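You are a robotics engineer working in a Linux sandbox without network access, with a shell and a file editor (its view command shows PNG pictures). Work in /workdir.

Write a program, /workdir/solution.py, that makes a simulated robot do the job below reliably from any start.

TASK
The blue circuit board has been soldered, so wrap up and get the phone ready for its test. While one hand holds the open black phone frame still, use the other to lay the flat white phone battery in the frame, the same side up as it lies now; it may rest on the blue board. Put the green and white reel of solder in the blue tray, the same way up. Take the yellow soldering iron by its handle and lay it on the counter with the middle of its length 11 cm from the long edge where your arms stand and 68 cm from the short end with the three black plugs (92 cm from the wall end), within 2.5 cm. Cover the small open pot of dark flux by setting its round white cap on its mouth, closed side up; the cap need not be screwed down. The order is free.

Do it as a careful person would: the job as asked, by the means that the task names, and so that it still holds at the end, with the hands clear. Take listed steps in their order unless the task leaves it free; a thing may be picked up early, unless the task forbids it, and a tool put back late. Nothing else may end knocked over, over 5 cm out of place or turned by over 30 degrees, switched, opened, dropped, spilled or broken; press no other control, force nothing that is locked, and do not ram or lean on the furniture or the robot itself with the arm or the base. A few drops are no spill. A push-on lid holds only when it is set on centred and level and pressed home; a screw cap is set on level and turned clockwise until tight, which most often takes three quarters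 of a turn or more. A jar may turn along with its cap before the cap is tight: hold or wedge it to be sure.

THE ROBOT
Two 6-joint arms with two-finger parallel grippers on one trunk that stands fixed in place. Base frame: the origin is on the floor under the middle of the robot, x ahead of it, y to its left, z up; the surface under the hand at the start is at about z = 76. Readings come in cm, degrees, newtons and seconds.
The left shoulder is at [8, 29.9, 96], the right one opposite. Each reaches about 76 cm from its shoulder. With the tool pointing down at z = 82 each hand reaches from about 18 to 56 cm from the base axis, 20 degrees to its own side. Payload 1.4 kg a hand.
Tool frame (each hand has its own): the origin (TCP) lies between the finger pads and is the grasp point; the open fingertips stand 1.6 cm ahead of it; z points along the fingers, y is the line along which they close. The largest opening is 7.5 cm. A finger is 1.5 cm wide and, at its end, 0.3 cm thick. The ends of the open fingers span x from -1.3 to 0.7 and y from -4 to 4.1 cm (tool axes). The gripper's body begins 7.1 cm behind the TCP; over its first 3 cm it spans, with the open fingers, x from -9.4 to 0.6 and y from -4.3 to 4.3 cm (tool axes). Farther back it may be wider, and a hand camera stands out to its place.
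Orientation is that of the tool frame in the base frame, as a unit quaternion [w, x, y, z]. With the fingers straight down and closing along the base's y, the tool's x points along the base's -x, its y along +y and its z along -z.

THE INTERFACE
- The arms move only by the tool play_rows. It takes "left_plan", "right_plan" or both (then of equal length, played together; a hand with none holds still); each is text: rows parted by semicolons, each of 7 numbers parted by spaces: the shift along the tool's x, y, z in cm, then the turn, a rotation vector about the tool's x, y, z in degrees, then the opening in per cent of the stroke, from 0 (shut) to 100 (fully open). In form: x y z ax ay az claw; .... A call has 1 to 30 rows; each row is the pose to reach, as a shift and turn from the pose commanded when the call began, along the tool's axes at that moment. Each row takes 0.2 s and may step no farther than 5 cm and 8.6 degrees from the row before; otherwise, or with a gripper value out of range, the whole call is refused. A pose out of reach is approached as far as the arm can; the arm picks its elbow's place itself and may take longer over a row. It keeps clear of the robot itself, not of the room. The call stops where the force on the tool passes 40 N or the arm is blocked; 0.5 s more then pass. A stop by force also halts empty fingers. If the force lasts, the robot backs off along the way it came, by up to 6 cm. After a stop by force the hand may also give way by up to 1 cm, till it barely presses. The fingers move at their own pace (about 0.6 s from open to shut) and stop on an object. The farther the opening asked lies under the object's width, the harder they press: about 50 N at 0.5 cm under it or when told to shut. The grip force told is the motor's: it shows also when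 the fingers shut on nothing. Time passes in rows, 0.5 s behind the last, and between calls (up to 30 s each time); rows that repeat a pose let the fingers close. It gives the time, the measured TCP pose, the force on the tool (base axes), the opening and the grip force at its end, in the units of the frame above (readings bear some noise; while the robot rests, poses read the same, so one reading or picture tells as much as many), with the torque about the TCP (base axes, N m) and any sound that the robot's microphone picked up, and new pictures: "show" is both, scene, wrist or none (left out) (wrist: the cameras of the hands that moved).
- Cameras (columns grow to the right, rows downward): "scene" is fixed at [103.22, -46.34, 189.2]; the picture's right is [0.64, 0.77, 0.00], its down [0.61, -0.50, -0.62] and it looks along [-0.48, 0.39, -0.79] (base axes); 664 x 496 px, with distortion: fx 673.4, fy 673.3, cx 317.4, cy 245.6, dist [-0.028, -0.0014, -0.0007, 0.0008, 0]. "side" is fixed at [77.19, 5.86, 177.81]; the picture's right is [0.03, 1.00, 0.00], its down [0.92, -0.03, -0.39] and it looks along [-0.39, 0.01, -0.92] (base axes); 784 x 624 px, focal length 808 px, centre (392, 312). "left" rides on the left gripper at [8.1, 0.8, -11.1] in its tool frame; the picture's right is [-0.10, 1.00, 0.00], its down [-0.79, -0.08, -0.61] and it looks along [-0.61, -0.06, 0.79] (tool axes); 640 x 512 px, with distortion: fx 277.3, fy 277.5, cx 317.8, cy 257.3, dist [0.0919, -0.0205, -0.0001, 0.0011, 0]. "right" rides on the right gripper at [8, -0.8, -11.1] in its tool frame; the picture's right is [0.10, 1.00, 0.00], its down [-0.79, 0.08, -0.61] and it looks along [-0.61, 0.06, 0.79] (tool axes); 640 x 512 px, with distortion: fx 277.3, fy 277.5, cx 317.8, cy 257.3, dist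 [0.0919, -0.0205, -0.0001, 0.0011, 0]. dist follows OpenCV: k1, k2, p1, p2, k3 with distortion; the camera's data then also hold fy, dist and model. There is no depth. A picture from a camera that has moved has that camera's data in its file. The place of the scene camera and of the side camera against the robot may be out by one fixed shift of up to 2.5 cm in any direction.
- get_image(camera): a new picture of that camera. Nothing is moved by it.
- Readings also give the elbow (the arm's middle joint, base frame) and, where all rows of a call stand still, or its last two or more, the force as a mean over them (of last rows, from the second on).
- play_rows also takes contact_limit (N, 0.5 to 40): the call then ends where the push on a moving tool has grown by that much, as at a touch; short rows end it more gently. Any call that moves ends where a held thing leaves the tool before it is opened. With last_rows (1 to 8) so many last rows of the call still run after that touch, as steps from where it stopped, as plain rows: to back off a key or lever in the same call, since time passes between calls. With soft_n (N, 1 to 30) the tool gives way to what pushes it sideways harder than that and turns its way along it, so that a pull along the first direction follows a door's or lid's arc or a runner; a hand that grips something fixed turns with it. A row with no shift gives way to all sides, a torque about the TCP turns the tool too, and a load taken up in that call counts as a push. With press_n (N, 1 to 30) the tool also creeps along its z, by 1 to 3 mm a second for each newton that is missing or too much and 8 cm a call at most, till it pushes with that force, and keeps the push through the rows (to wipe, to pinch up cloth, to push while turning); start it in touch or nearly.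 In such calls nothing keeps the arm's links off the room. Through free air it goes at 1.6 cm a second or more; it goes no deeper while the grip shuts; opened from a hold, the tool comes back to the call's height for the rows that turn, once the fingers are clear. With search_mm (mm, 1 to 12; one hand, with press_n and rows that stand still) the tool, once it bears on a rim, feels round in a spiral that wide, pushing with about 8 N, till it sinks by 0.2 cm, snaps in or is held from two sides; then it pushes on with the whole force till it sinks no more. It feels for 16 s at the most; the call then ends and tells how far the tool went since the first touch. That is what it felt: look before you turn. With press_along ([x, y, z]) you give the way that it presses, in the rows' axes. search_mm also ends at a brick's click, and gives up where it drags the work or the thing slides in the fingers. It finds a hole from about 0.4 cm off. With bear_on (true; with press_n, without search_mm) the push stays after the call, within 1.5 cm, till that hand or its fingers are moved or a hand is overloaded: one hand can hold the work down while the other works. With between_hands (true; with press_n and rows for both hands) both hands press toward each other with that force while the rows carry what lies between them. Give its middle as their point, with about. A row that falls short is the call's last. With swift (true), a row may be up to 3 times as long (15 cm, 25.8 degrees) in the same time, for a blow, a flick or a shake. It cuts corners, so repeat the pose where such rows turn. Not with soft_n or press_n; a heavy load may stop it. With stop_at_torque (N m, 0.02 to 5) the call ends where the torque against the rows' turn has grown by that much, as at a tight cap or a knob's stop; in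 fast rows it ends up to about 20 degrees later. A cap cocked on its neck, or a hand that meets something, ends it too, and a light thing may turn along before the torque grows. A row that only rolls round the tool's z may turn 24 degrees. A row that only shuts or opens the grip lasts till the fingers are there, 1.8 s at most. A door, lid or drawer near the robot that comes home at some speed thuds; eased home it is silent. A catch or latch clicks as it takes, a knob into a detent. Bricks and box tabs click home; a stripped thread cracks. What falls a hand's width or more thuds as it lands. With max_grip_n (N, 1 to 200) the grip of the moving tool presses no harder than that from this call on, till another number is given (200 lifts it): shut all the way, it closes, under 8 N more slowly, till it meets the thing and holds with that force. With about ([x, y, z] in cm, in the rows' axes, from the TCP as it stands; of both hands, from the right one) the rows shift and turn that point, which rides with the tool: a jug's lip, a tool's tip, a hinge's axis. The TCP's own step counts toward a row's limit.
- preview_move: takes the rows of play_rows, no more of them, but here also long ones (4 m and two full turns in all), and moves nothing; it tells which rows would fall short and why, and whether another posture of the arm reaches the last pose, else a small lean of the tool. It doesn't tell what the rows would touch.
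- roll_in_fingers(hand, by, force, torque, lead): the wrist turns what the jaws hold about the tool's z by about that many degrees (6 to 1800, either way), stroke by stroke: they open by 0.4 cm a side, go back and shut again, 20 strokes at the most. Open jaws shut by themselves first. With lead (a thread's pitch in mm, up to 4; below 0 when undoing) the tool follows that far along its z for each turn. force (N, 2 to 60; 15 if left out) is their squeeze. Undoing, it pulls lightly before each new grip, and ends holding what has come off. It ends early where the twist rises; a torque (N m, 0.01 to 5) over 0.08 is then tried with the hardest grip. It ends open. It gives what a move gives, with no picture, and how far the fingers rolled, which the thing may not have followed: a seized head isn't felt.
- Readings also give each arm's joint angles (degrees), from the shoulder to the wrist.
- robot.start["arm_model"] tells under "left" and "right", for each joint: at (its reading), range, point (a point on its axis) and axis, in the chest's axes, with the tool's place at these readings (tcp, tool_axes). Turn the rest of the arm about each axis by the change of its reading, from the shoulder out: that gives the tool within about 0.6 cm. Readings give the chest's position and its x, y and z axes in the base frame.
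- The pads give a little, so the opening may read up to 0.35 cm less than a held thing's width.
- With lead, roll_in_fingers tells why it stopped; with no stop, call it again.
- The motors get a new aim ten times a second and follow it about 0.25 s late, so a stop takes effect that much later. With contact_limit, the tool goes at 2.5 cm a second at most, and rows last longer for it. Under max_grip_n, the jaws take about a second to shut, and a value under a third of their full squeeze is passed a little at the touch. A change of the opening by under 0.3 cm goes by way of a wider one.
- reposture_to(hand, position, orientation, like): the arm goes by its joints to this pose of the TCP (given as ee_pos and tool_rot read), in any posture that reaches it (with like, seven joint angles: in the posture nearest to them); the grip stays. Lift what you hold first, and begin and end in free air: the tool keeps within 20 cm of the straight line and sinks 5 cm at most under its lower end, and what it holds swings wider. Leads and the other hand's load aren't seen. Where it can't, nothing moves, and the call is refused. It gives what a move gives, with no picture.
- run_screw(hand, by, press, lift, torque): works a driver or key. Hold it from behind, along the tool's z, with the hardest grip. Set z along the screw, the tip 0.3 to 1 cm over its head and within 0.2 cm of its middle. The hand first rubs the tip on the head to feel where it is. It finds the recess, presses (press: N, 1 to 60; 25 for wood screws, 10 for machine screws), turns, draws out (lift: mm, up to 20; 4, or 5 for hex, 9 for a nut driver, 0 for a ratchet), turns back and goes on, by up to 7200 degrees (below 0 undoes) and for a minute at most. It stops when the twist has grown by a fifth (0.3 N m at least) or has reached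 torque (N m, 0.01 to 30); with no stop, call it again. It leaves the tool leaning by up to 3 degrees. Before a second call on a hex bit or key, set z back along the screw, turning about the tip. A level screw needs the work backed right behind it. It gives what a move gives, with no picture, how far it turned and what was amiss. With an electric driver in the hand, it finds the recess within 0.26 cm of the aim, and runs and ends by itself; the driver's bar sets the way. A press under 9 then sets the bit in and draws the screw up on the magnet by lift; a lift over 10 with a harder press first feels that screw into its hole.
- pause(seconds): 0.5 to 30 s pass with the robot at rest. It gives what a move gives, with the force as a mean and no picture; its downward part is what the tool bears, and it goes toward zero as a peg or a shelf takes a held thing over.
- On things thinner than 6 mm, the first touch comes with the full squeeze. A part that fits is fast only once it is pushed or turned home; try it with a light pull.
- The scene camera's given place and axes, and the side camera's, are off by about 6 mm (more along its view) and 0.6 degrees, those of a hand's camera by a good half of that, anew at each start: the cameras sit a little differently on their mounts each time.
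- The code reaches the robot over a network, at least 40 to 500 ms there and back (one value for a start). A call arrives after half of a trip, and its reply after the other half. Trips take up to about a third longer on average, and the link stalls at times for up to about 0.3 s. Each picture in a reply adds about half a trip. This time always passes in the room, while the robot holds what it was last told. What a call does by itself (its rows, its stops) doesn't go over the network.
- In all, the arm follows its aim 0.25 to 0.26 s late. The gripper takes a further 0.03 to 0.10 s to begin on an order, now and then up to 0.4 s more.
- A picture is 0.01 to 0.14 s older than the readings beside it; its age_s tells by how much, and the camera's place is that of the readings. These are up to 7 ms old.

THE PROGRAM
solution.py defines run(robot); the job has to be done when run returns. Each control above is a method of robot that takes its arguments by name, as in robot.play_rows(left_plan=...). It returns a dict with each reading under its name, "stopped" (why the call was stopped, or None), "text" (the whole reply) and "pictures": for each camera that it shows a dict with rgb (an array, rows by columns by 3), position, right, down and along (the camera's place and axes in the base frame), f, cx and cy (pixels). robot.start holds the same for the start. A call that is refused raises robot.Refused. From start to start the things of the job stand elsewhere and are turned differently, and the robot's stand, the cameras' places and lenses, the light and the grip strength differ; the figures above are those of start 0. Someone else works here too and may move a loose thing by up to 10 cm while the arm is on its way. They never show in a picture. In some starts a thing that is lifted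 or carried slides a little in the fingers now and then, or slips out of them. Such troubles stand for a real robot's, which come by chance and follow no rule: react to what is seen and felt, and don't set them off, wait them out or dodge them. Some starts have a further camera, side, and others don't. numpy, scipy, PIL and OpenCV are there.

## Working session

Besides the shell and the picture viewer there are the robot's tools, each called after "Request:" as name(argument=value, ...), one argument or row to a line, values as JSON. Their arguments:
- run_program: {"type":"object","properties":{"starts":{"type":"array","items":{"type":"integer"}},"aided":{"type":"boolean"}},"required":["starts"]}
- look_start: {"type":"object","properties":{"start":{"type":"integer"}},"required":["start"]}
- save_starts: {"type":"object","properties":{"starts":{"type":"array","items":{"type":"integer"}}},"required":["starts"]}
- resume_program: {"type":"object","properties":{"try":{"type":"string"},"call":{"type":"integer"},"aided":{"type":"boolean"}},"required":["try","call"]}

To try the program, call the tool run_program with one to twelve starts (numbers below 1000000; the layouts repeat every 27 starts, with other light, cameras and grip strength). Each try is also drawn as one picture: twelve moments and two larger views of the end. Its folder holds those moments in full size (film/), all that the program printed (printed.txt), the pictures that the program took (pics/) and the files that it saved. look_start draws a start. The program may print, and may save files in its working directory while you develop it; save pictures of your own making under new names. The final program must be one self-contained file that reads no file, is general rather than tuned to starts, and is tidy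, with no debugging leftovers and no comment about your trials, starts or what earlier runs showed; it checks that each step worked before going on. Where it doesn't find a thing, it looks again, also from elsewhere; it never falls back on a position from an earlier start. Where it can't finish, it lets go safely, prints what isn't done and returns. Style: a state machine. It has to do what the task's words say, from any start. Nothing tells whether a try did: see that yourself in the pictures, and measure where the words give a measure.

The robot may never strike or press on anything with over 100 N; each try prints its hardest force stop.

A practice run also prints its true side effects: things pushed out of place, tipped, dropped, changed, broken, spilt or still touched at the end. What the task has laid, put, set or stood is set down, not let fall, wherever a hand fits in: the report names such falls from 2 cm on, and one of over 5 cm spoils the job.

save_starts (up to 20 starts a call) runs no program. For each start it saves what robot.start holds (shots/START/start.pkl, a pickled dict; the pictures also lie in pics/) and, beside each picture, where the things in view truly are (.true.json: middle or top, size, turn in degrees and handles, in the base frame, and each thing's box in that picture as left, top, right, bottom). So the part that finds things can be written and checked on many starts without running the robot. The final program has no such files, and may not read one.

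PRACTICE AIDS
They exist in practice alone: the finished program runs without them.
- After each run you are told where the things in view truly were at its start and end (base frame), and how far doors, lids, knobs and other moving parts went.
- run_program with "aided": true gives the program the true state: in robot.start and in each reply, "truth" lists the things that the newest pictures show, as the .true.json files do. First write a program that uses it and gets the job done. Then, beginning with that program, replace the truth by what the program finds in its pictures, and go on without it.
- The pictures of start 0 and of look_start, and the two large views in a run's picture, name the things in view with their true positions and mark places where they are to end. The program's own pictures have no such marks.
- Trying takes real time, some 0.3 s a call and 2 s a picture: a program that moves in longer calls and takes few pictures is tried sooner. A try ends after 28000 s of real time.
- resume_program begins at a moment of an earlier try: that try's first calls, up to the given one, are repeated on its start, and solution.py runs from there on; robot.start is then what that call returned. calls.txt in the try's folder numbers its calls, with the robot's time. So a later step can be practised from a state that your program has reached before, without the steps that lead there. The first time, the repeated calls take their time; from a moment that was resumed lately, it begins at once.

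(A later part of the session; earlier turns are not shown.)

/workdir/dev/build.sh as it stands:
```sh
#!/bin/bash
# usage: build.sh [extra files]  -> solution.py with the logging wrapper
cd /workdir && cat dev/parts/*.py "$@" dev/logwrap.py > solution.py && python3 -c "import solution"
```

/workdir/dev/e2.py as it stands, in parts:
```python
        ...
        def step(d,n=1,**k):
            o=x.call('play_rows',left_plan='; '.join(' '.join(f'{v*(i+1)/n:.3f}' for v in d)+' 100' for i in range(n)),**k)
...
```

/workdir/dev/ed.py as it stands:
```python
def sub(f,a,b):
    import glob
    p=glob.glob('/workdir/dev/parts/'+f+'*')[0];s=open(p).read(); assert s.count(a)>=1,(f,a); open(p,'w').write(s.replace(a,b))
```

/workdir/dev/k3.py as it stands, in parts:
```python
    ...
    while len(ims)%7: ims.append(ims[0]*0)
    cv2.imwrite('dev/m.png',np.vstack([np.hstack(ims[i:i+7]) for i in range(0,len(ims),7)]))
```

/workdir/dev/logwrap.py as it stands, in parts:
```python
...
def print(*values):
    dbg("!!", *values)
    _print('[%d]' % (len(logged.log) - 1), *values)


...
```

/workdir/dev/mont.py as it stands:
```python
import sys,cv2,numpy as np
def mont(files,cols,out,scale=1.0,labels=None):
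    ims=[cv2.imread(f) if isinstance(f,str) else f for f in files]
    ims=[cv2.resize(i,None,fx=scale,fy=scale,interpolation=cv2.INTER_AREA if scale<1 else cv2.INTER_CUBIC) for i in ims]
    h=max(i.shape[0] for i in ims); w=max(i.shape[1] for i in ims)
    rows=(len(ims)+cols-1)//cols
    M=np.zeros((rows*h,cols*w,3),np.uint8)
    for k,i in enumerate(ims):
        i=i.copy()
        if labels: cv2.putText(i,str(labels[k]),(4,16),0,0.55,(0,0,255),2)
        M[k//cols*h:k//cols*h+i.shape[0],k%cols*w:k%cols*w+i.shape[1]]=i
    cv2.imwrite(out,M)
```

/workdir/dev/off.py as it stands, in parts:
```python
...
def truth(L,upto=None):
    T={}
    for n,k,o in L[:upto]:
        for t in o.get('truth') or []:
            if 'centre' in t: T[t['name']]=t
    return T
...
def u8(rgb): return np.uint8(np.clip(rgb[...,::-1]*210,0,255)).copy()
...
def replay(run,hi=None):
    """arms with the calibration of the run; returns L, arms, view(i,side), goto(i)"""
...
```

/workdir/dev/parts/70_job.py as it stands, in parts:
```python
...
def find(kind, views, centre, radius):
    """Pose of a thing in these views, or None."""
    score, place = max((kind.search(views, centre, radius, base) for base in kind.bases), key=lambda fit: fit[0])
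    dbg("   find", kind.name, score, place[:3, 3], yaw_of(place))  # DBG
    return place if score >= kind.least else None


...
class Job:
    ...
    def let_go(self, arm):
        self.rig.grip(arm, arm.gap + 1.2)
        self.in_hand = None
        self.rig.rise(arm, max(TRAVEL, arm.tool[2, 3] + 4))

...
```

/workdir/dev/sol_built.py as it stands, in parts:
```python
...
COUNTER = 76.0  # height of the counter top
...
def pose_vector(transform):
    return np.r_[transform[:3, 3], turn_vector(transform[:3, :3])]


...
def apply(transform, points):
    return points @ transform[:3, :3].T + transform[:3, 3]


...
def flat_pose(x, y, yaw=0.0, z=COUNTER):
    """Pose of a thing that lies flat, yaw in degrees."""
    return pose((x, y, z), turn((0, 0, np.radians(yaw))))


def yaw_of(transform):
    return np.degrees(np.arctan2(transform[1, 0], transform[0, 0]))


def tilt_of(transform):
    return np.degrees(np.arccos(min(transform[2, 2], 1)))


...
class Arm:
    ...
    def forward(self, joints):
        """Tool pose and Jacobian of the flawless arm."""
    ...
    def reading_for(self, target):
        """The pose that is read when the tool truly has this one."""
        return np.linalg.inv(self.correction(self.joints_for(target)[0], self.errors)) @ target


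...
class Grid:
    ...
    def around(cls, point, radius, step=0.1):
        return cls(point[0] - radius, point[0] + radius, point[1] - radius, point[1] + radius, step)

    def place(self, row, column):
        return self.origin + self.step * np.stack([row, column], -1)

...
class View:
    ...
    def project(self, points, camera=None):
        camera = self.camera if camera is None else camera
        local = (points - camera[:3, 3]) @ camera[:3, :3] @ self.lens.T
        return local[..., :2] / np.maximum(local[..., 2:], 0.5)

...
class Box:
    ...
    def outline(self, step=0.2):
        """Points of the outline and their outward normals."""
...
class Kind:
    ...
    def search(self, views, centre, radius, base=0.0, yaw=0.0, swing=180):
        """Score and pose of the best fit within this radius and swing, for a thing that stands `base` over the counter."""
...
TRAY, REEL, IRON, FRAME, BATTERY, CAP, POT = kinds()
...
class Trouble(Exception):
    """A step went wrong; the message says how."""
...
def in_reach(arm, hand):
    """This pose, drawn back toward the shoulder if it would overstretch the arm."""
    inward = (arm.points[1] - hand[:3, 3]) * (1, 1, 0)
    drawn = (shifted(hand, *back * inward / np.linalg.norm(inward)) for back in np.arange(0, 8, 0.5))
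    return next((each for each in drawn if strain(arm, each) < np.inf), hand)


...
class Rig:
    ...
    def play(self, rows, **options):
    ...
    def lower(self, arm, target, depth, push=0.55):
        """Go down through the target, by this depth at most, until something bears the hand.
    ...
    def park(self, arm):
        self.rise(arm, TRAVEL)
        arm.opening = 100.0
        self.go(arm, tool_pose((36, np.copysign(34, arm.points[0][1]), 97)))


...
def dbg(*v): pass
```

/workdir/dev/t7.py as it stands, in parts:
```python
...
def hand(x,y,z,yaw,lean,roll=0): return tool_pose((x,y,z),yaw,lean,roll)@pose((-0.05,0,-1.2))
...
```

```bash
cd /workdir && cat dev/parts/40_calib.py; cat dev/logwrap.py; cat dev/ed.py; cat dev/sm.py; cat dev/off.py; cat dev/rg.py
```

```text
# ---------------------------------------------------------------- self-calibration

def on_counter(rgb, seen, grid):
    """What is seen beyond the counter's near edge: all that lies behind a patch of bare counter."""
    bare = cv2.morphologyEx(np.uint8((rgb.mean(2) > 0.75) & seen), cv2.MORPH_OPEN, grid.disc(1.8))
    return seen & (np.maximum.accumulate(bare, axis=0) > 0)


class Texture:
    """The marks on the counter as one view shows them from above."""

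    def __init__(self, view):
        self.view = view
        self.grid = grid = Grid(*view.arm.region)
        rgb, detail = view.from_above(grid)
        grey = np.maximum(rgb.mean(2), 0)
        seen = np.float32(on_counter(rgb, detail > 3, grid))
        shade = grid.blur(np.log(grey + 0.07), 0.09)
        marks = (shade - grid.blur(shade * seen, 0.6) / (grid.blur(seen, 0.6) + 1e-3)) * seen
        self.image = np.uint8(np.clip(128 + 50 * marks / (np.sqrt(grid.blur(marks ** 2, 0.6)) + 0.04), 0, 255))
        self.mask = cv2.erode(np.uint8(seen), np.ones((15, 15)))
        corners = cv2.goodFeaturesToTrack(self.image, 500, 0.015, 6, mask=self.mask, blockSize=7)
        self.corners = np.zeros((0, 2), np.float32) if corners is None else corners[:, 0]
        self.pale = grid.blur(grey, 0.5) > 0.75
        self.looks = None

    def rays(self, corners):
        """Directions, in the camera's frame, in which these corners lie."""
        points = np.c_[self.grid.place(corners[:, 1], corners[:, 0]), np.full(len(corners), COUNTER)]
        return apply(np.linalg.inv(self.view.camera), points)

    @staticmethod
    def at(image, corners):
        return image[tuple(corners[:, ::-1].astype(int).T)]

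    def descriptors(self):
        if self.looks is None:
            points = [cv2.KeyPoint(float(x), float(y), 4.5, 0) for x, y in self.corners]
            self.looks = cv2.SIFT_create().compute(self.image, points)[1]
        return self.looks

    def recognise(self, other):
        """Pairs of corners that look alike and lie up to some centimetres apart."""
        a, b = self.descriptors(), other.descriptors()
        unlike = (a * a).sum(1)[:, None] + (b * b).sum(1) - 2 * a @ b.T
        unlike[np.linalg.norm(self.corners[:, None] - other.corners, axis=2) > 70] = 1e9
        best = unlike.argmin(1)
        good = (unlike.argmin(0)[best] == np.arange(len(a))) & (unlike.min(1) < 300 ** 2)
        here, there = self.corners[good], other.corners[best[good]]
        if len(here) < 10:
            return here[:0], there[:0]
        agree = cv2.estimateAffine2D(here, there, ransacReprojThreshold=4)[1].ravel() > 0
        return here[agree], there[agree]

    def track(self, other):
        """Pairs of corners that nearly coincide, to a fraction of a pixel."""
        here = self.corners[self.at(other.mask, self.corners) > 0]
        if len(here) == 0:
            return here, here
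        window = dict(winSize=(13, 13), maxLevel=1)
        there, found, unlike = cv2.calcOpticalFlowPyrLK(self.image, other.image, here, None, **window)
        back = cv2.calcOpticalFlowPyrLK(other.image, self.image, there, None, **window)[0]
        patches = [np.array([cv2.getRectSubPix(texture.image, (11, 11), tuple(map(float, corner))).ravel()
                             for corner in corners], float) for texture, corners in ((self, here), (other, there))]
        a, b = (patch - patch.mean(1, keepdims=True) for patch in patches)
        alike = (a * b).sum(1) / np.sqrt((a * a).sum(1) * (b * b).sum(1) + 1)
        good = (found.ravel() > 0) & (alike > 0.8) & (np.linalg.norm(back - here, axis=1) < 0.4)
        return here[good], there[good]


def shared_marks(views, match):
    """For each mark that two views show: their indices, their rays, and whether it seems part of the counter."""
    textures = [Texture(view) for view in views]
    found = [(np.zeros((0, 2), int), np.zeros((0, 2, 3)), np.zeros(0, bool))]
    for i, a in enumerate(textures):
        for j, b in enumerate(textures[:i]):
            here, there = match(a, b) if len(a.corners) and len(b.corners) else ((), ())
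            if len(here) >= 8:
                found.append((np.tile((i, j), (len(here), 1)), np.stack([a.rays(here), b.rays(there)], 1), a.at(a.pale, here)))
    return [np.concatenate(part) for part in zip(*found)]


def mark_misses(cameras, rays):
    """For each mark, how far its two rays pass each other and how far apart they meet the counter."""
    rays = np.einsum("nkij,nkj->nki", cameras[..., :3, :3], rays)
    slopes = rays[..., :2] / -rays[..., 2:]
    hits = cameras[..., :2, 3] + slopes * (cameras[..., 2:3, 3] - COUNTER)
    apart, parallax = hits[:, 0] - hits[:, 1], slopes[:, 0] - slopes[:, 1]
    parallax /= np.linalg.norm(parallax, axis=1, keepdims=True) + 1e-9
    return np.c_[apart[:, 0] * parallax[:, 1] - apart[:, 1] * parallax[:, 0], (apart * parallax).sum(1)]


def fingertip_misses(views):
    """A function of the arm's errors: how far, in pixels, the fingertips are from where the pictures show them."""
    view = views[0]
    tips = np.array([(0.55, side * (view.gap / 2 + 0.18), 1.55) for side in (-1, 1)])
    tips = apply(np.linalg.inv(view.read) @ view.read_tool, tips)
    brightest = np.max([each.rgb.mean(2) for each in views], axis=0)
    seen = []
    for corner in view.project(tips, np.eye(4)).astype(int) - 35:
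        window = brightest[corner[1]:corner[1] + 80, corner[0]:corner[0] + 70]
        labels = cv2.connectedComponents(np.uint8(cv2.resize(window, None, fx=4, fy=4) < 0.58))[1]
        rows, columns = np.nonzero(labels == np.bincount(labels[labels > 0]).argmax())
        top = rows < rows.min() + 8
        seen.append(corner + (np.array([columns[top].mean(), rows.min() + 4]) - 1.5) / 4)
    return lambda errors: (view.project(tips, small_pose(errors[12:])) - seen).ravel()


def slopes_of(function, values, step=1e-5):
    """Derivatives of a function by each of these values, along a last axis."""
    base = function(values)
    return np.stack([(function(values + step * unit) - base) / step for unit in np.eye(len(values))], -1)


def adjust(arm, views, tips, marks, tolerances):
    """Fit the arm's errors, and a little slack for each view, so that the marks agree between the views."""
    pairs, rays, pale = marks
    owners, own = [arm, *views], len(arm.errors)
    spread = np.concatenate([owner.SPREAD for owner in owners])
    motion = np.zeros((len(views), 6, len(spread)))
    motion[..., own:] = np.eye(6 * len(views)).reshape(len(views), 6, -1)
    for block, view in zip(motion, views):
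        undo = np.linalg.inv(view.camera)
        block[:, :own] = slopes_of(lambda errors: pose_vector(undo @ view.camera_at(errors)), arm.errors)
    for tolerance in np.repeat(tolerances, 3):
        cameras = np.array([view.camera for view in views])[pairs]
        misses = mark_misses(cameras, rays)
        local = slopes_of(lambda v: mark_misses(cameras @ [small_pose(v[:6]), small_pose(v[6:])], rays), np.zeros(12))
        rows = local[..., :6] @ motion[pairs[:, 0]] + local[..., 6:] @ motion[pairs[:, 1]]
        trust = np.cumprod(1 / (1 + (misses / tolerance) ** 2), axis=1) * 0.5 / tolerance
        trust[:, 1] *= np.where(pale | (misses[:, 1] < 0), 1, 0.15)  # other marks may lie higher, but never lower
        rows = np.vstack([(rows * trust[..., None]).reshape(-1, len(spread)), np.diag(1 / spread),
                          np.pad(slopes_of(tips, arm.errors), ((0, 0), (0, len(spread) - own))) / 0.4])
        errors = np.concatenate([owner.errors for owner in owners])
        errors -= np.linalg.solve(rows.T @ rows, rows.T @ np.r_[(misses * trust).ravel(), errors / spread, tips(arm.errors) / 0.4])
        for owner, values in zip(owners, np.split(errors, range(own, len(errors), 6))):
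            owner.errors = values
        for view in views:
            view.settle()


def calibrate(arm, views):
    """Learn the arm's errors from pictures taken with open fingers. Tells whether the pictures then agree."""
    tips = fingertip_misses(views)
    for match, tolerances in ((Texture.recognise, (4, 1.5, 0.6, 0.3)), (Texture.track, (0.4, 0.2, 0.1)), (Texture.track, (0.1, 0.06))):
        marks = shared_marks(views, match)
        if len(marks[0]) < 50:
            return False
        adjust(arm, views, tips, marks, tolerances)
    misses = mark_misses(np.array([view.camera for view in views])[marks[0]], marks[1])
    arm.dbg = (len(misses), np.median(np.abs(misses[:, 0])), np.sum(np.abs(misses).max(1) < 0.08), np.bincount(marks[0].ravel()))  # DBG
    return np.median(np.abs(misses[:, 0])) < 0.1


def join(arm, views, other_views):
    """Shift one arm's foot so that its views meet the other arm's where both see the counter."""
    grid, reach = Grid(28, 76, -30, 30, 0.15), 28
    images = []
    for group in (other_views, views):
        rgb, seen = mosaic(group, grid, 0.5)
        inside = cv2.erode(np.float32(on_counter(rgb, seen, grid)), grid.disc(1.5))
        images.append((grid.blur(rgb, 0.15) - grid.blur(rgb, 0.8)) * inside[..., None])
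    match = cv2.matchTemplate(images[0], images[1][reach:-reach, reach:-reach], cv2.TM_CCORR)
    arm.errors[6:8] += (np.array(np.unravel_index(match.argmax(), match.shape)) - reach) * grid.step
    for view in views:
        view.settle()


import pickle as _pickle


class _Logged:
    def __init__(self, robot):
        self._robot, self.start, self.Refused = robot, robot.start, robot.Refused
        self.log = [("start", {}, self._pack(robot.start))]
        self.truth = {}
        self._note(robot.start)

    def _note(self, reply):
        for t in reply.get("truth") or []:
            if "centre" in t:
                self.truth[t["name"]] = t

    @staticmethod
    def _pack(reply):
        out = dict(reply)
        out["pictures"] = {k: dict(v, rgb=cv2.imencode(".jpg", v["rgb"], [cv2.IMWRITE_JPEG_QUALITY, 98, cv2.IMWRITE_JPEG_SAMPLING_FACTOR, cv2.IMWRITE_JPEG_SAMPLING_FACTOR_444])[1]) for k, v in (reply.get("pictures") or {}).items()}
        return out

    def __getattr__(self, name):
        def call(**k):
            reply = getattr(self._robot, name)(**k)
            self.log.append((name, k, self._pack(reply)))
            self._note(reply)
            return reply
        return call


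_run = run


def dbg(*values):
    _print('[%d]' % (len(logged.log) - 1), *[v.round(2) if isinstance(v, np.ndarray) else '%.2f' % v if isinstance(v, (float, np.floating)) else v for v in values], file=_trace, flush=True)


_print = print


def print(*values):
    dbg("!!", *values)
    _print('[%d]' % (len(logged.log) - 1), *values)


def run(robot):
    global logged, _trace
    _trace = open("trace.txt", "w")
    cv2.setNumThreads(1)
    np.set_printoptions(precision=2, suppress=True, linewidth=200)
    logged = _Logged(robot)
    try:
        _run(logged)
    finally:
        _pickle.dump(logged.log, open("log.pkl", "wb"))
def sub(f,a,b):
    import glob
    p=glob.glob('/workdir/dev/parts/'+f+'*')[0];s=open(p).read(); assert s.count(a)>=1,(f,a); open(p,'w').write(s.replace(a,b))
# usage: sm.py runs... -> one-line verdict per run from the last truth in the log
import sys,pickle,re,numpy as np
for run in sys.argv[1:]:
    L=pickle.load(open(run+'/log.pkl','rb'));T={};F={}
    for n,k,o in L:
        for t in o.get('truth') or []:
            if 'centre' in t: T[t['name']]=t;F.setdefault(t['name'],t)
    tr=open(run+'/trace.txt').read()
    bad=[re.sub(r'a move was stopped: stopped in row \d+ \(\w+ hand\): ','',l.split('!!')[1])[:48] for l in tr.splitlines() if '!!' in l]
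    if not T: print(run[5:],bad);continue
    c=lambda n,D=T:np.array(D[n]['centre'])
    f0=c('phone frame',F)
    print(run[5:],'iron %.1f'%np.linalg.norm((c('yellow soldering iron')-f0)[:2]-(1.5,-17.5)),'frame %.1f/%d'%(np.linalg.norm(c('phone frame')-f0),T['phone frame']['yaw']-F['phone frame']['yaw']),
      'bat',(c('white phone battery')-c('phone frame')).round(1),T['white phone battery']['tilt'],'cap',(c('white flux pot cap')-c('small flux pot')).round(1),T['white flux pot cap']['tilt'],'reel z',c('solder reel')[2],T['solder reel']['tilt'],bad)
import sys,pickle,time,glob,os,importlib.util
import numpy as np,cv2
np.set_printoptions(precision=2,suppress=True,linewidth=220)
src=''.join(open(f).read() for f in sorted(glob.glob('/workdir/dev/parts/*.py')))
open('/workdir/dev/sol_built.py','w').write(src+'\ndef dbg(*v): pass\n')
sys.path.insert(0,'/workdir/dev')
from sol_built import *
import sol_built as S
from mont import mont
def load(run):
    L=pickle.load(open(run+'/log.pkl','rb'))
    for n,k,o in L:
        for p in o['pictures'].values():
            if p['rgb'].ndim<3: p['rgb']=cv2.imdecode(p['rgb'],1)
    return L
def truth(L,upto=None):
    T={}
    for n,k,o in L[:upto]:
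        for t in o.get('truth') or []:
            if 'centre' in t: T[t['name']]=t
    return T
def mkviews(L,lo=1,hi=None,arms=None):
    arms=arms or {s:Arm(s,L[0][2]) for s in('left','right')};V=[]
    for i,(n,k,o) in list(enumerate(L))[:hi]:
        if 'left_ee_pos' in o:
            for a in arms.values(): a.update(o)
        if i>=lo:
            for c,p in o['pictures'].items():
                if c in arms: V.append(View(arms[c],p));V[-1].i=i
    return arms,V
def u8(rgb): return np.uint8(np.clip(rgb[...,::-1]*210,0,255)).copy()
import re,ast
def replay(run,hi=None):
    """arms with the calibration of the run; returns L, arms, view(i,side), goto(i)"""
    L=load(run);arms={s:Arm(s,L[0][2]) for s in('left','right')}
    m=re.findall(r'errors (\[.*?\]) (\[.*?\])',open(run+('/trace.txt' if os.path.exists(run+'/trace.txt') else '/printed.txt')).read())[-1]
    for a,e in zip(arms.values(),m): a.errors=np.array(ast.literal_eval(e))
    states=[]
    for n,k,o in L:
        if 'left_ee_pos' in o:
            for a in arms.values(): a.update(o)
        states.append([{q:getattr(a,q) for q in('joints','backlash','read','gap','force')} for a in arms.values()])
    def goto(i):
        for a,st in zip(arms.values(),states[i]): a.__dict__.update(st)
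    def view(i,side=None):
        goto(i);c=[c for c in L[i][2]['pictures'] if c in arms and (side is None or c[0]==side[0])][0]
        v=View(arms[c],L[i][2]['pictures'][c]);v.i=i;return v
    return L,arms,view,goto
# usage: rg.py kindname runs... -> redo the finds of locate and the confirms of approach offline
import sys; sys.path.insert(0,'/workdir/dev')
from off import *
K={k.name:k for k in(TRAY,REEL,IRON,FRAME,BATTERY,CAP,POT)}
TN={'tray':'blue parts tray','reel':'solder reel','iron':'yellow soldering iron','frame':'phone frame','battery':'white phone battery','cap':'white flux pot cap','pot':'small flux pot'}
want=sys.argv[1].split(',')
for run in sys.argv[2:]:
    L,arms,view,goto=replay(run);state='';last={}
    pics=[i for i,(n,k,o) in enumerate(L) if o['pictures'] and i]
    final=[i for i in pics if i+1 not in pics]
    for l in open(run+'/trace.txt'):
        m=re.match(r'\[(\d+)\] (\w+)',l)
        if m: state=m[2]
        m=re.match(r'\[(\d+)\]\s+find (\w+) ([\d.]+) \[(.*?)\] (\S+)',l)
        if m and m[2] in want and state=='locate':
            i=int(m[1]);k=K[m[2]];p=np.array(m[4].split(),float)
            V=[view(j) for j in [j for j in final if j<=i][-2:]]
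            t=time.time();s,P=k.search(V,p[:2]+(3,-2),13);last[k]=P
            print(run[5:],i,'find',k.name,m[3],'-> %.2f'%s,P[:3,3]-p,'%.1f'%wrap(yaw_of(P)-float(m[5]),k.period or 1e-3),'tilt %.1f'%tilt_of(P),'%.1fs'%(time.time()-t))
        m=re.match(r'\[(\d+)\]\s+confirm (\w+) ([\d.]+) \[(.*?)\] (\S+)',l)
        if m and m[2] in want and K[m[2]] in last:
            i=int(m[1]);k=K[m[2]];P=last[k];P=P if tilt_of(P)>5 else levelled(P)
            S.dbg=lambda *v: print('      ',i,state,m[3],m[4],'->',*[np.round(x,2) if not isinstance(x,str) else x for x in v])
            try: confirm(k,P,view(i),{'frame':2,'iron':3.5,'reel':1,'cap':.6}.get(k.name,.8))
            except Trouble as e: print('       !!',e)
```

```bash
cd /workdir && cat runs/018_start23/printed.txt | head -20; cat dev/fh.py; grep -n "battery" runs/016_start21/trace.txt | head -30
```

```text
[30] A a h -0.19 F [-3. -3.  6.] press [0.4 0.3 1. ] release [-0.3 -0.5 -1. ] tip [0. 0. 0.]
[53] A b h -0.16 F [-0. -0.  5.] press [0.2 0.3 1. ] release [-0.9 -0.8 -2. ] tip [-1.99 -1.39  2.59]
[77] A c h -0.13 F [-3. -2.  5.] press [0.4 0.3 1. ] release [-0.3 -0.4 -1. ] tip [-0.66 -0.64  0.45]
[94] B b h -0.07 F [-2. -2.  7.] press [0.6 0.7 1. ] release [-0.6 -0.6 -2. ] tip [-1.34 -1.03  2.64]
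[113] B c h -0.03 F [-4. -3.  6.] press [0.2 0.3 0. ] release [0. 0. 0.] tip [-0.15 -0.07  0.95]
[142] A a h -0.12 F [-1. -1.  4.] press [0.1 0.3 0. ] release [-0.3 -0.3  0. ] tip [0. 0. 0.]
[165] A b h -0.13 F [-0. -1.  4.] press [0.3 0.2 0. ] release [-0.7 -0.8 -1. ] tip [-1.94 -1.8   2.32]
[188] A c h -0.15 F [2. 1. 5.] press [0.2 0.2 0. ] release [-0.2 -0.4  0. ] tip [-0.59 -0.74  0.4 ]
[204] B b h -0.01 F [-4. -2.  5.] press [0.4 0.5 0. ] release [-0.3 -0.3 -1. ] tip [-1.27 -0.93  3.21]
[221] B c h -0.04 F [-2. -2.  5.] press [0.3 0.3 1. ] release [0. 0. 0.] tip [ 0.08 -0.09  0.75]
# frame motion before / during / after the hold
import sys,pickle,re,numpy as np
np.set_printoptions(precision=1,suppress=True,linewidth=200)
for run in sys.argv[1:]:
    L=pickle.load(open(run+'/log.pkl','rb'));tr=open(run+'/trace.txt').read()
    h=[int(x) for x in re.findall(r'\[(\d+)\] hold battery',tr)][-1];c=[int(x) for x in re.findall(r'\[(\d+)\] carry battery',tr)][-1]
    F=[(i,t) for i,(n,k,o) in enumerate(L) for t in o.get('truth') or [] if t['name']=='phone frame']
    at=lambda f:np.r_[f['centre'][:2],f['yaw']]
    b=at([t for i,t in F if i<c][-1]);d=at([t for i,t in F if i>c][0]);e=at(F[-1][1])
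    P=np.array([L[i][2]['right_ee_pos'] for i in range(c-9,c+1)])
    up=next(i for i in range(c,len(L)) if 'right_plan' in L[i][1] and i>c);Q=np.array([L[i][2]['right_ee_pos'] for i in range(up-1,up+8)])
    k=np.argmax(P[:,2]<P[-1,2]+0.2);m=np.argmax(Q[:,2]>Q[0,2]+0.25)
    print(run[5:],'pre',b-at(F[0][1]),'press',d-b,'release',e-d,'| tip slide',P[-1,:2]-P[k,:2],'F',np.array(L[c][2]['right_wrist_force']),'rel',Q[m-1,:2]-Q[0,:2],m)
9:[18]    find battery 0.64 [44.72 26.41 76.  ] -90.23
114:[131] locate battery
116:[139]    find battery 0.48 [44.6  26.46 76.19] -89.81
117:[139] approach battery
119:[142]    confirm battery 0.23 [-1.13  0.15] 2.04
120:[142] !! approach: the battery is no longer where it was
121:[142] recover battery
126:[147] choose battery
127:[148] locate battery
129:[156]    find battery 0.50 [44.56 26.45 76.18] -89.94
130:[156] approach battery
132:[159]    confirm battery 0.25 [-1.09  0.19] 2.15
133:[159] !! approach: the battery is no longer where it was
134:[159] recover battery
139:[164] choose battery
140:[165] locate battery
142:[173]    find battery 0.46 [44.56 26.41 76.18] -89.92
143:[173] approach battery
145:[176]    confirm battery 0.22 [-1.07  0.21] 2.13
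146:[176] grasp battery
159:[188] lift battery
166:[194] hold battery
184:[213] carry battery
185:[215] set_down battery
212:[242] locate battery
214:[246]    find battery 0.73 [48.85 15.25 76.33] -91.14
215:[246] choose battery
274:[308] locate battery
276:[312]    find battery 0.58 [48.61 15.3  76.62] 89.54
277:[312] choose battery
```

```bash
cd /workdir && cp -r dev/parts dev/bak/b15 && python3 - <<'E'
import sys; sys.path.insert(0,'dev')
from ed import sub
sub('60','''    def move(self, targets, pace=1.0, share=1.0):
        """Take each arm straight to its target, or that share of the way."""
        units = share * np.repeat([1, 180 / np.pi], 3)
        ways = {arm: units * pose_vector(np.linalg.inv(arm.read) @ arm.reading_for(in_reach(arm, target)))
                for arm, target in targets.items()}
        length = max(max(np.linalg.norm(way[:3]) / 4, np.linalg.norm(way[3:]) / 8) for way in ways.values())
        count = min(int(length / pace) + 1, 30)
        self.play({arm: np.outer(np.arange(1, count + 1) / count, way) for arm, way in ways.items()})
''','''    def step(self, steps, pace, share=1.0):
        """Shift and turn each tool by its step, given in its own frame, or by that share of it."""
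        ways = {arm: share * np.repeat([1, 180 / np.pi], 3) * pose_vector(step) for arm, step in steps.items()}
        length = max(max(np.linalg.norm(way[:3]) / 4, np.linalg.norm(way[3:]) / 8) for way in ways.values())
        count = min(int(length / pace) + 1, 30)
        self.play({arm: np.outer(np.arange(1, count + 1) / count, way) for arm, way in ways.items()})

    def move(self, targets, pace=1.0, share=1.0):
        """Take each arm straight to its target, or that share of the way."""
        self.step({arm: np.linalg.inv(arm.read) @ arm.reading_for(in_reach(arm, target)) for arm, target in targets.items()},
                  pace, share)

    def swing(self, arm, rise):
        """Raise or lower a hand by the shoulder alone. As no other joint stirs, fingertips that press do not slide."""
        tool, jacobian = arm.forward(arm.joints)
        self.step({arm: np.linalg.inv(tool) @ arm.forward(arm.joints + (0, rise / jacobian[2, 1], 0, 0, 0, 0))[0]}, 0.25)
''')
sub('60','''    def lower(self, arm, target, depth, push=0.55):
        """Go down through the target, by this depth at most, until something bears the hand.

        The joints are soft, so the hand presses by as much as it lags behind its command: `push` cm here.
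        Gives the height over the target at which the hand came to rest.
        """''','''    def lower(self, arm, target, depth):
        """Go down through the target, by this depth at most, until something bears the hand.

        The joints are soft, so a touch shows in that the hand lags behind its command.
        Gives the height over the target at which the hand came to rest.
        """''')
sub('60','lag > max(push, 2.1','lag > max(0.55, 2.1')
sub('70','''        height = rig.lower(arm, press, 0.8, push=2.3)
        dbg("   height", height, arm.force)  # DBG
        if not -0.45 < height < 1.0:
            raise Trouble("the fingers missed the frame")
''','''        rig.lower(arm, press, 0.8)
        dbg("   height", arm.tool[2, 3] - press[2, 3], arm.force)  # DBG
        self.pressing = True
        rig.swing(arm, -2.0)
        dbg("   height", arm.tool[2, 3] - press[2, 3], arm.force)  # DBG
        if not -0.45 < arm.tool[2, 3] - press[2, 3] < 1.0:
            raise Trouble("the fingers missed the frame")
''')
sub('70','''        self.let_go(arm)
        if chore.target is FRAME:
            rig.park(rig.right)
        return self.locate
''','''        self.let_go(arm)
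        self.release_frame()
        return self.locate
''')
sub('70','''    def set_down(self):''','''    def release_frame(self):
        if self.pressing:
            self.pressing = False
            self.rig.swing(self.rig.right, 4.7)
        if self.chore and self.chore.target is FRAME:
            self.rig.park(self.rig.right)

    def set_down(self):''')
sub('70','''        if chore and chore.target is FRAME:
            rig.park(rig.right)
        if self.in_hand''','''        self.release_frame()
        if self.in_hand''')
sub('70','''self.surveys, self.reviews, self.calibrated = 0, 0, False''','''self.surveys, self.reviews, self.calibrated, self.pressing = 0, 0, False, False''')
E
cat > dev/t21.py <<'E'
import sys; sys.path.insert(0,'/workdir/dev')
from off import *
L,arms,view,goto=replay('runs/016_start21')
T=truth(L,143)['white phone battery'];print(T)
V=[view(i) for i in range(132,143) if L[i][2]['pictures']]
print([v.i for v in V])
P=flat_pose(44.6,26.46,-89.81,76.19)
ims=[]
for v in V[-4:]:
    s,Q=BATTERY.search([v],P[:2,3],2.3,0.19,yaw_of(P),20);print(v.i,s,Q[:3,3],yaw_of(Q),tilt_of(Q))
    im=u8(v.rgb);im=cv2.resize(im,None,fx=3,fy=3,interpolation=cv2.INTER_CUBIC)
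    for X,c in((P,(0,0,255)),(Q,(0,160,0))):
        pts=BATTERY.body.outline(0.4)[0];px=v.project(apply(X,np.c_[pts,np.full(len(pts),0.5)]))*3+1
        for p in px: cv2.circle(im,tuple(p.astype(int)),2,c,-1)
    c=v.project(P[:3,3])*3;x0=int(np.clip(c[0]-300,0,im.shape[1]-600));y0=int(np.clip(c[1]-300,0,im.shape[0]-600))
    ims.append(im[y0:y0+600,x0:x0+600])
cv2.imwrite('dev/m.png',np.hstack(ims[-2:]))
E
python3 dev/t21.py
```

```text
{'name': 'white phone battery', 'centre': [45.5, 25.9, 76.3], 'size': [6.3, 4.5, 0.6], 'yaw': -91.0, 'tilt': 0, 'foot_top_z': [76.0, 76.5]}
[133, 135, 137, 139, 142]
135 0.03983448648994619 [46.71 25.03 76.19] -91.19833617390289 2.699869328381916e-06
137 0.3950940126722509 [44.68 26.43 76.19] -90.17825245960361 0.0014730777526671512
139 0.32209305600686505 [44.63 26.52 76.19] -90.09902152535622 0.0014879761002980312
142 0.23574514280666006 [43.47 26.61 76.19] -91.82269861017632 0.001580981559428347
```

View /workdir/dev/m.png

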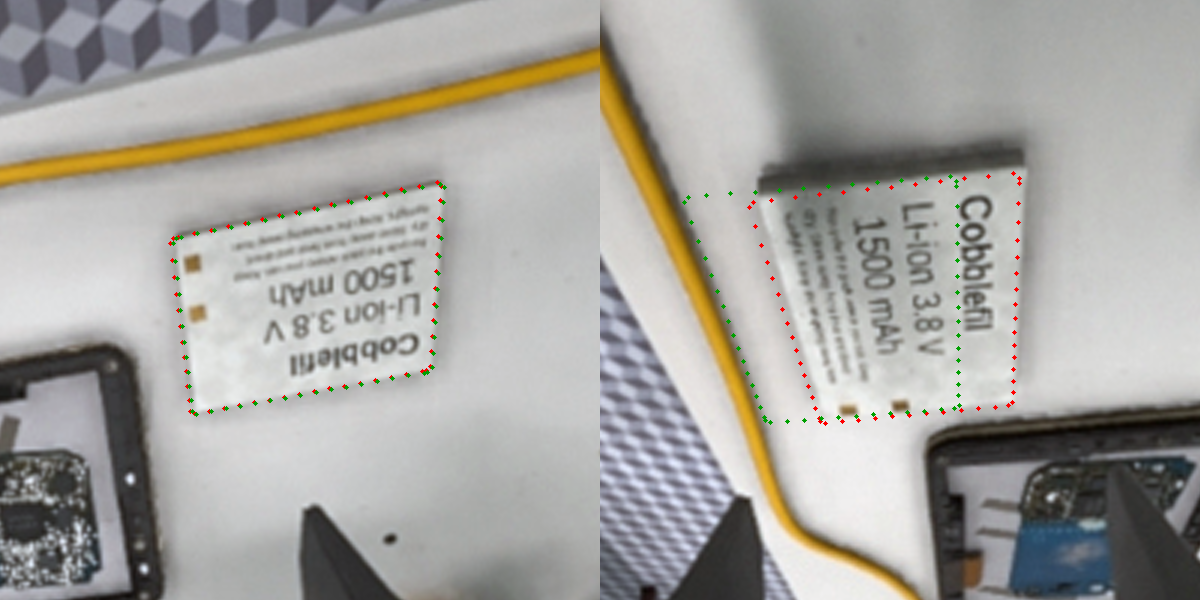

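```bash
cd /workdir && python3 - <<'E'
import sys; sys.path.insert(0,'dev')
from ed import sub
sub('70','''    score, seen = kind.search([view], place[:2, 3], slack + 1.5, place[2, 3] - COUNTER, yaw_of(place), 20)
''','''    here, around = (kind.search([view], place[:2, 3], radius, place[2, 3] - COUNTER, yaw_of(place), 20)
                    for radius in (0.4 * slack, slack + 1.5))
    dbg("   here", here[0], around[0])  # DBG
    score, seen = here if here[0] > 0.6 * around[0] else around
''')
E
timeout 550 python3 dev/rg.py battery runs/016_start21 runs/016_start9 runs/015_start8 runs/015_start15 runs/015_start7 2>&1 | grep -v find
```

```text
       142 approach 0.23 -1.13  0.15 ->    here 0.26 0.24
       142 approach 0.23 -1.13  0.15 ->    confirm battery 0.26 [0.11 0.13] 0.18
       159 approach 0.25 -1.09  0.19 ->    here 0.28 0.26
       159 approach 0.25 -1.09  0.19 ->    confirm battery 0.28 [0.1  0.15] 0.18
       176 approach 0.22 -1.07  0.21 ->    here 0.24 0.22
       176 approach 0.22 -1.07  0.21 ->    confirm battery 0.24 [0.12 0.17] 0.22
       121 approach 0.23 -0.19 -0.15 ->    here 0.23 0.25
       121 approach 0.23 -0.19 -0.15 ->    confirm battery 0.23 [-0.09 -0.13] 0.46
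       158 approach 0.47 -0.03  0.02 ->    here 0.47 0.47
       158 approach 0.47 -0.03  0.02 ->    confirm battery 0.47 [-0.03  0.02] 0.12
       122 approach 0.24 -0.08  0.03 ->    here 0.24 0.24
       122 approach 0.24 -0.08  0.03 ->    confirm battery 0.24 [-0.08  0.03] 0.31
       122 approach 0.18 -0.07 -0.01 ->    here 0.18 0.18
       122 approach 0.18 -0.07 -0.01 ->    confirm battery 0.18 [-0.07 -0.01] 0.47
       160 approach 0.31 -0.   -0.06 ->    here 0.31 0.32
       160 approach 0.31 -0.   -0.06 ->    confirm battery 0.31 [-0.   -0.06] 0.07
       122 approach 0.29 0.01 0.04 ->    here 0.29 0.29
       122 approach 0.29 0.01 0.04 ->    confirm battery 0.29 [-0.01  0.05] 0.56
```

```bash
cd /workdir && python3 - <<'E'
import sys; sys.path.insert(0,'dev')
from ed import sub
sub('70','''        for chore in self.chores:
            for kind in () if chore.done else chore.kinds:
                place = find(kind, self.overview[chore.arm], (53, 25 if chore.side == "left" else -26), 28)
                if place is not None:
                    self.places[kind] = place
''','''        for chore in self.chores:
            for kind in () if chore.done else chore.kinds:
                for radius in (28, 42):
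                    place = find(kind, self.overview[chore.arm], (53, 25 if chore.side == "left" else -26), radius)
                    if place is not None:
                        self.places[kind] = place
                        break
''')
E
dev/build.sh
```

```text
(no output)
```

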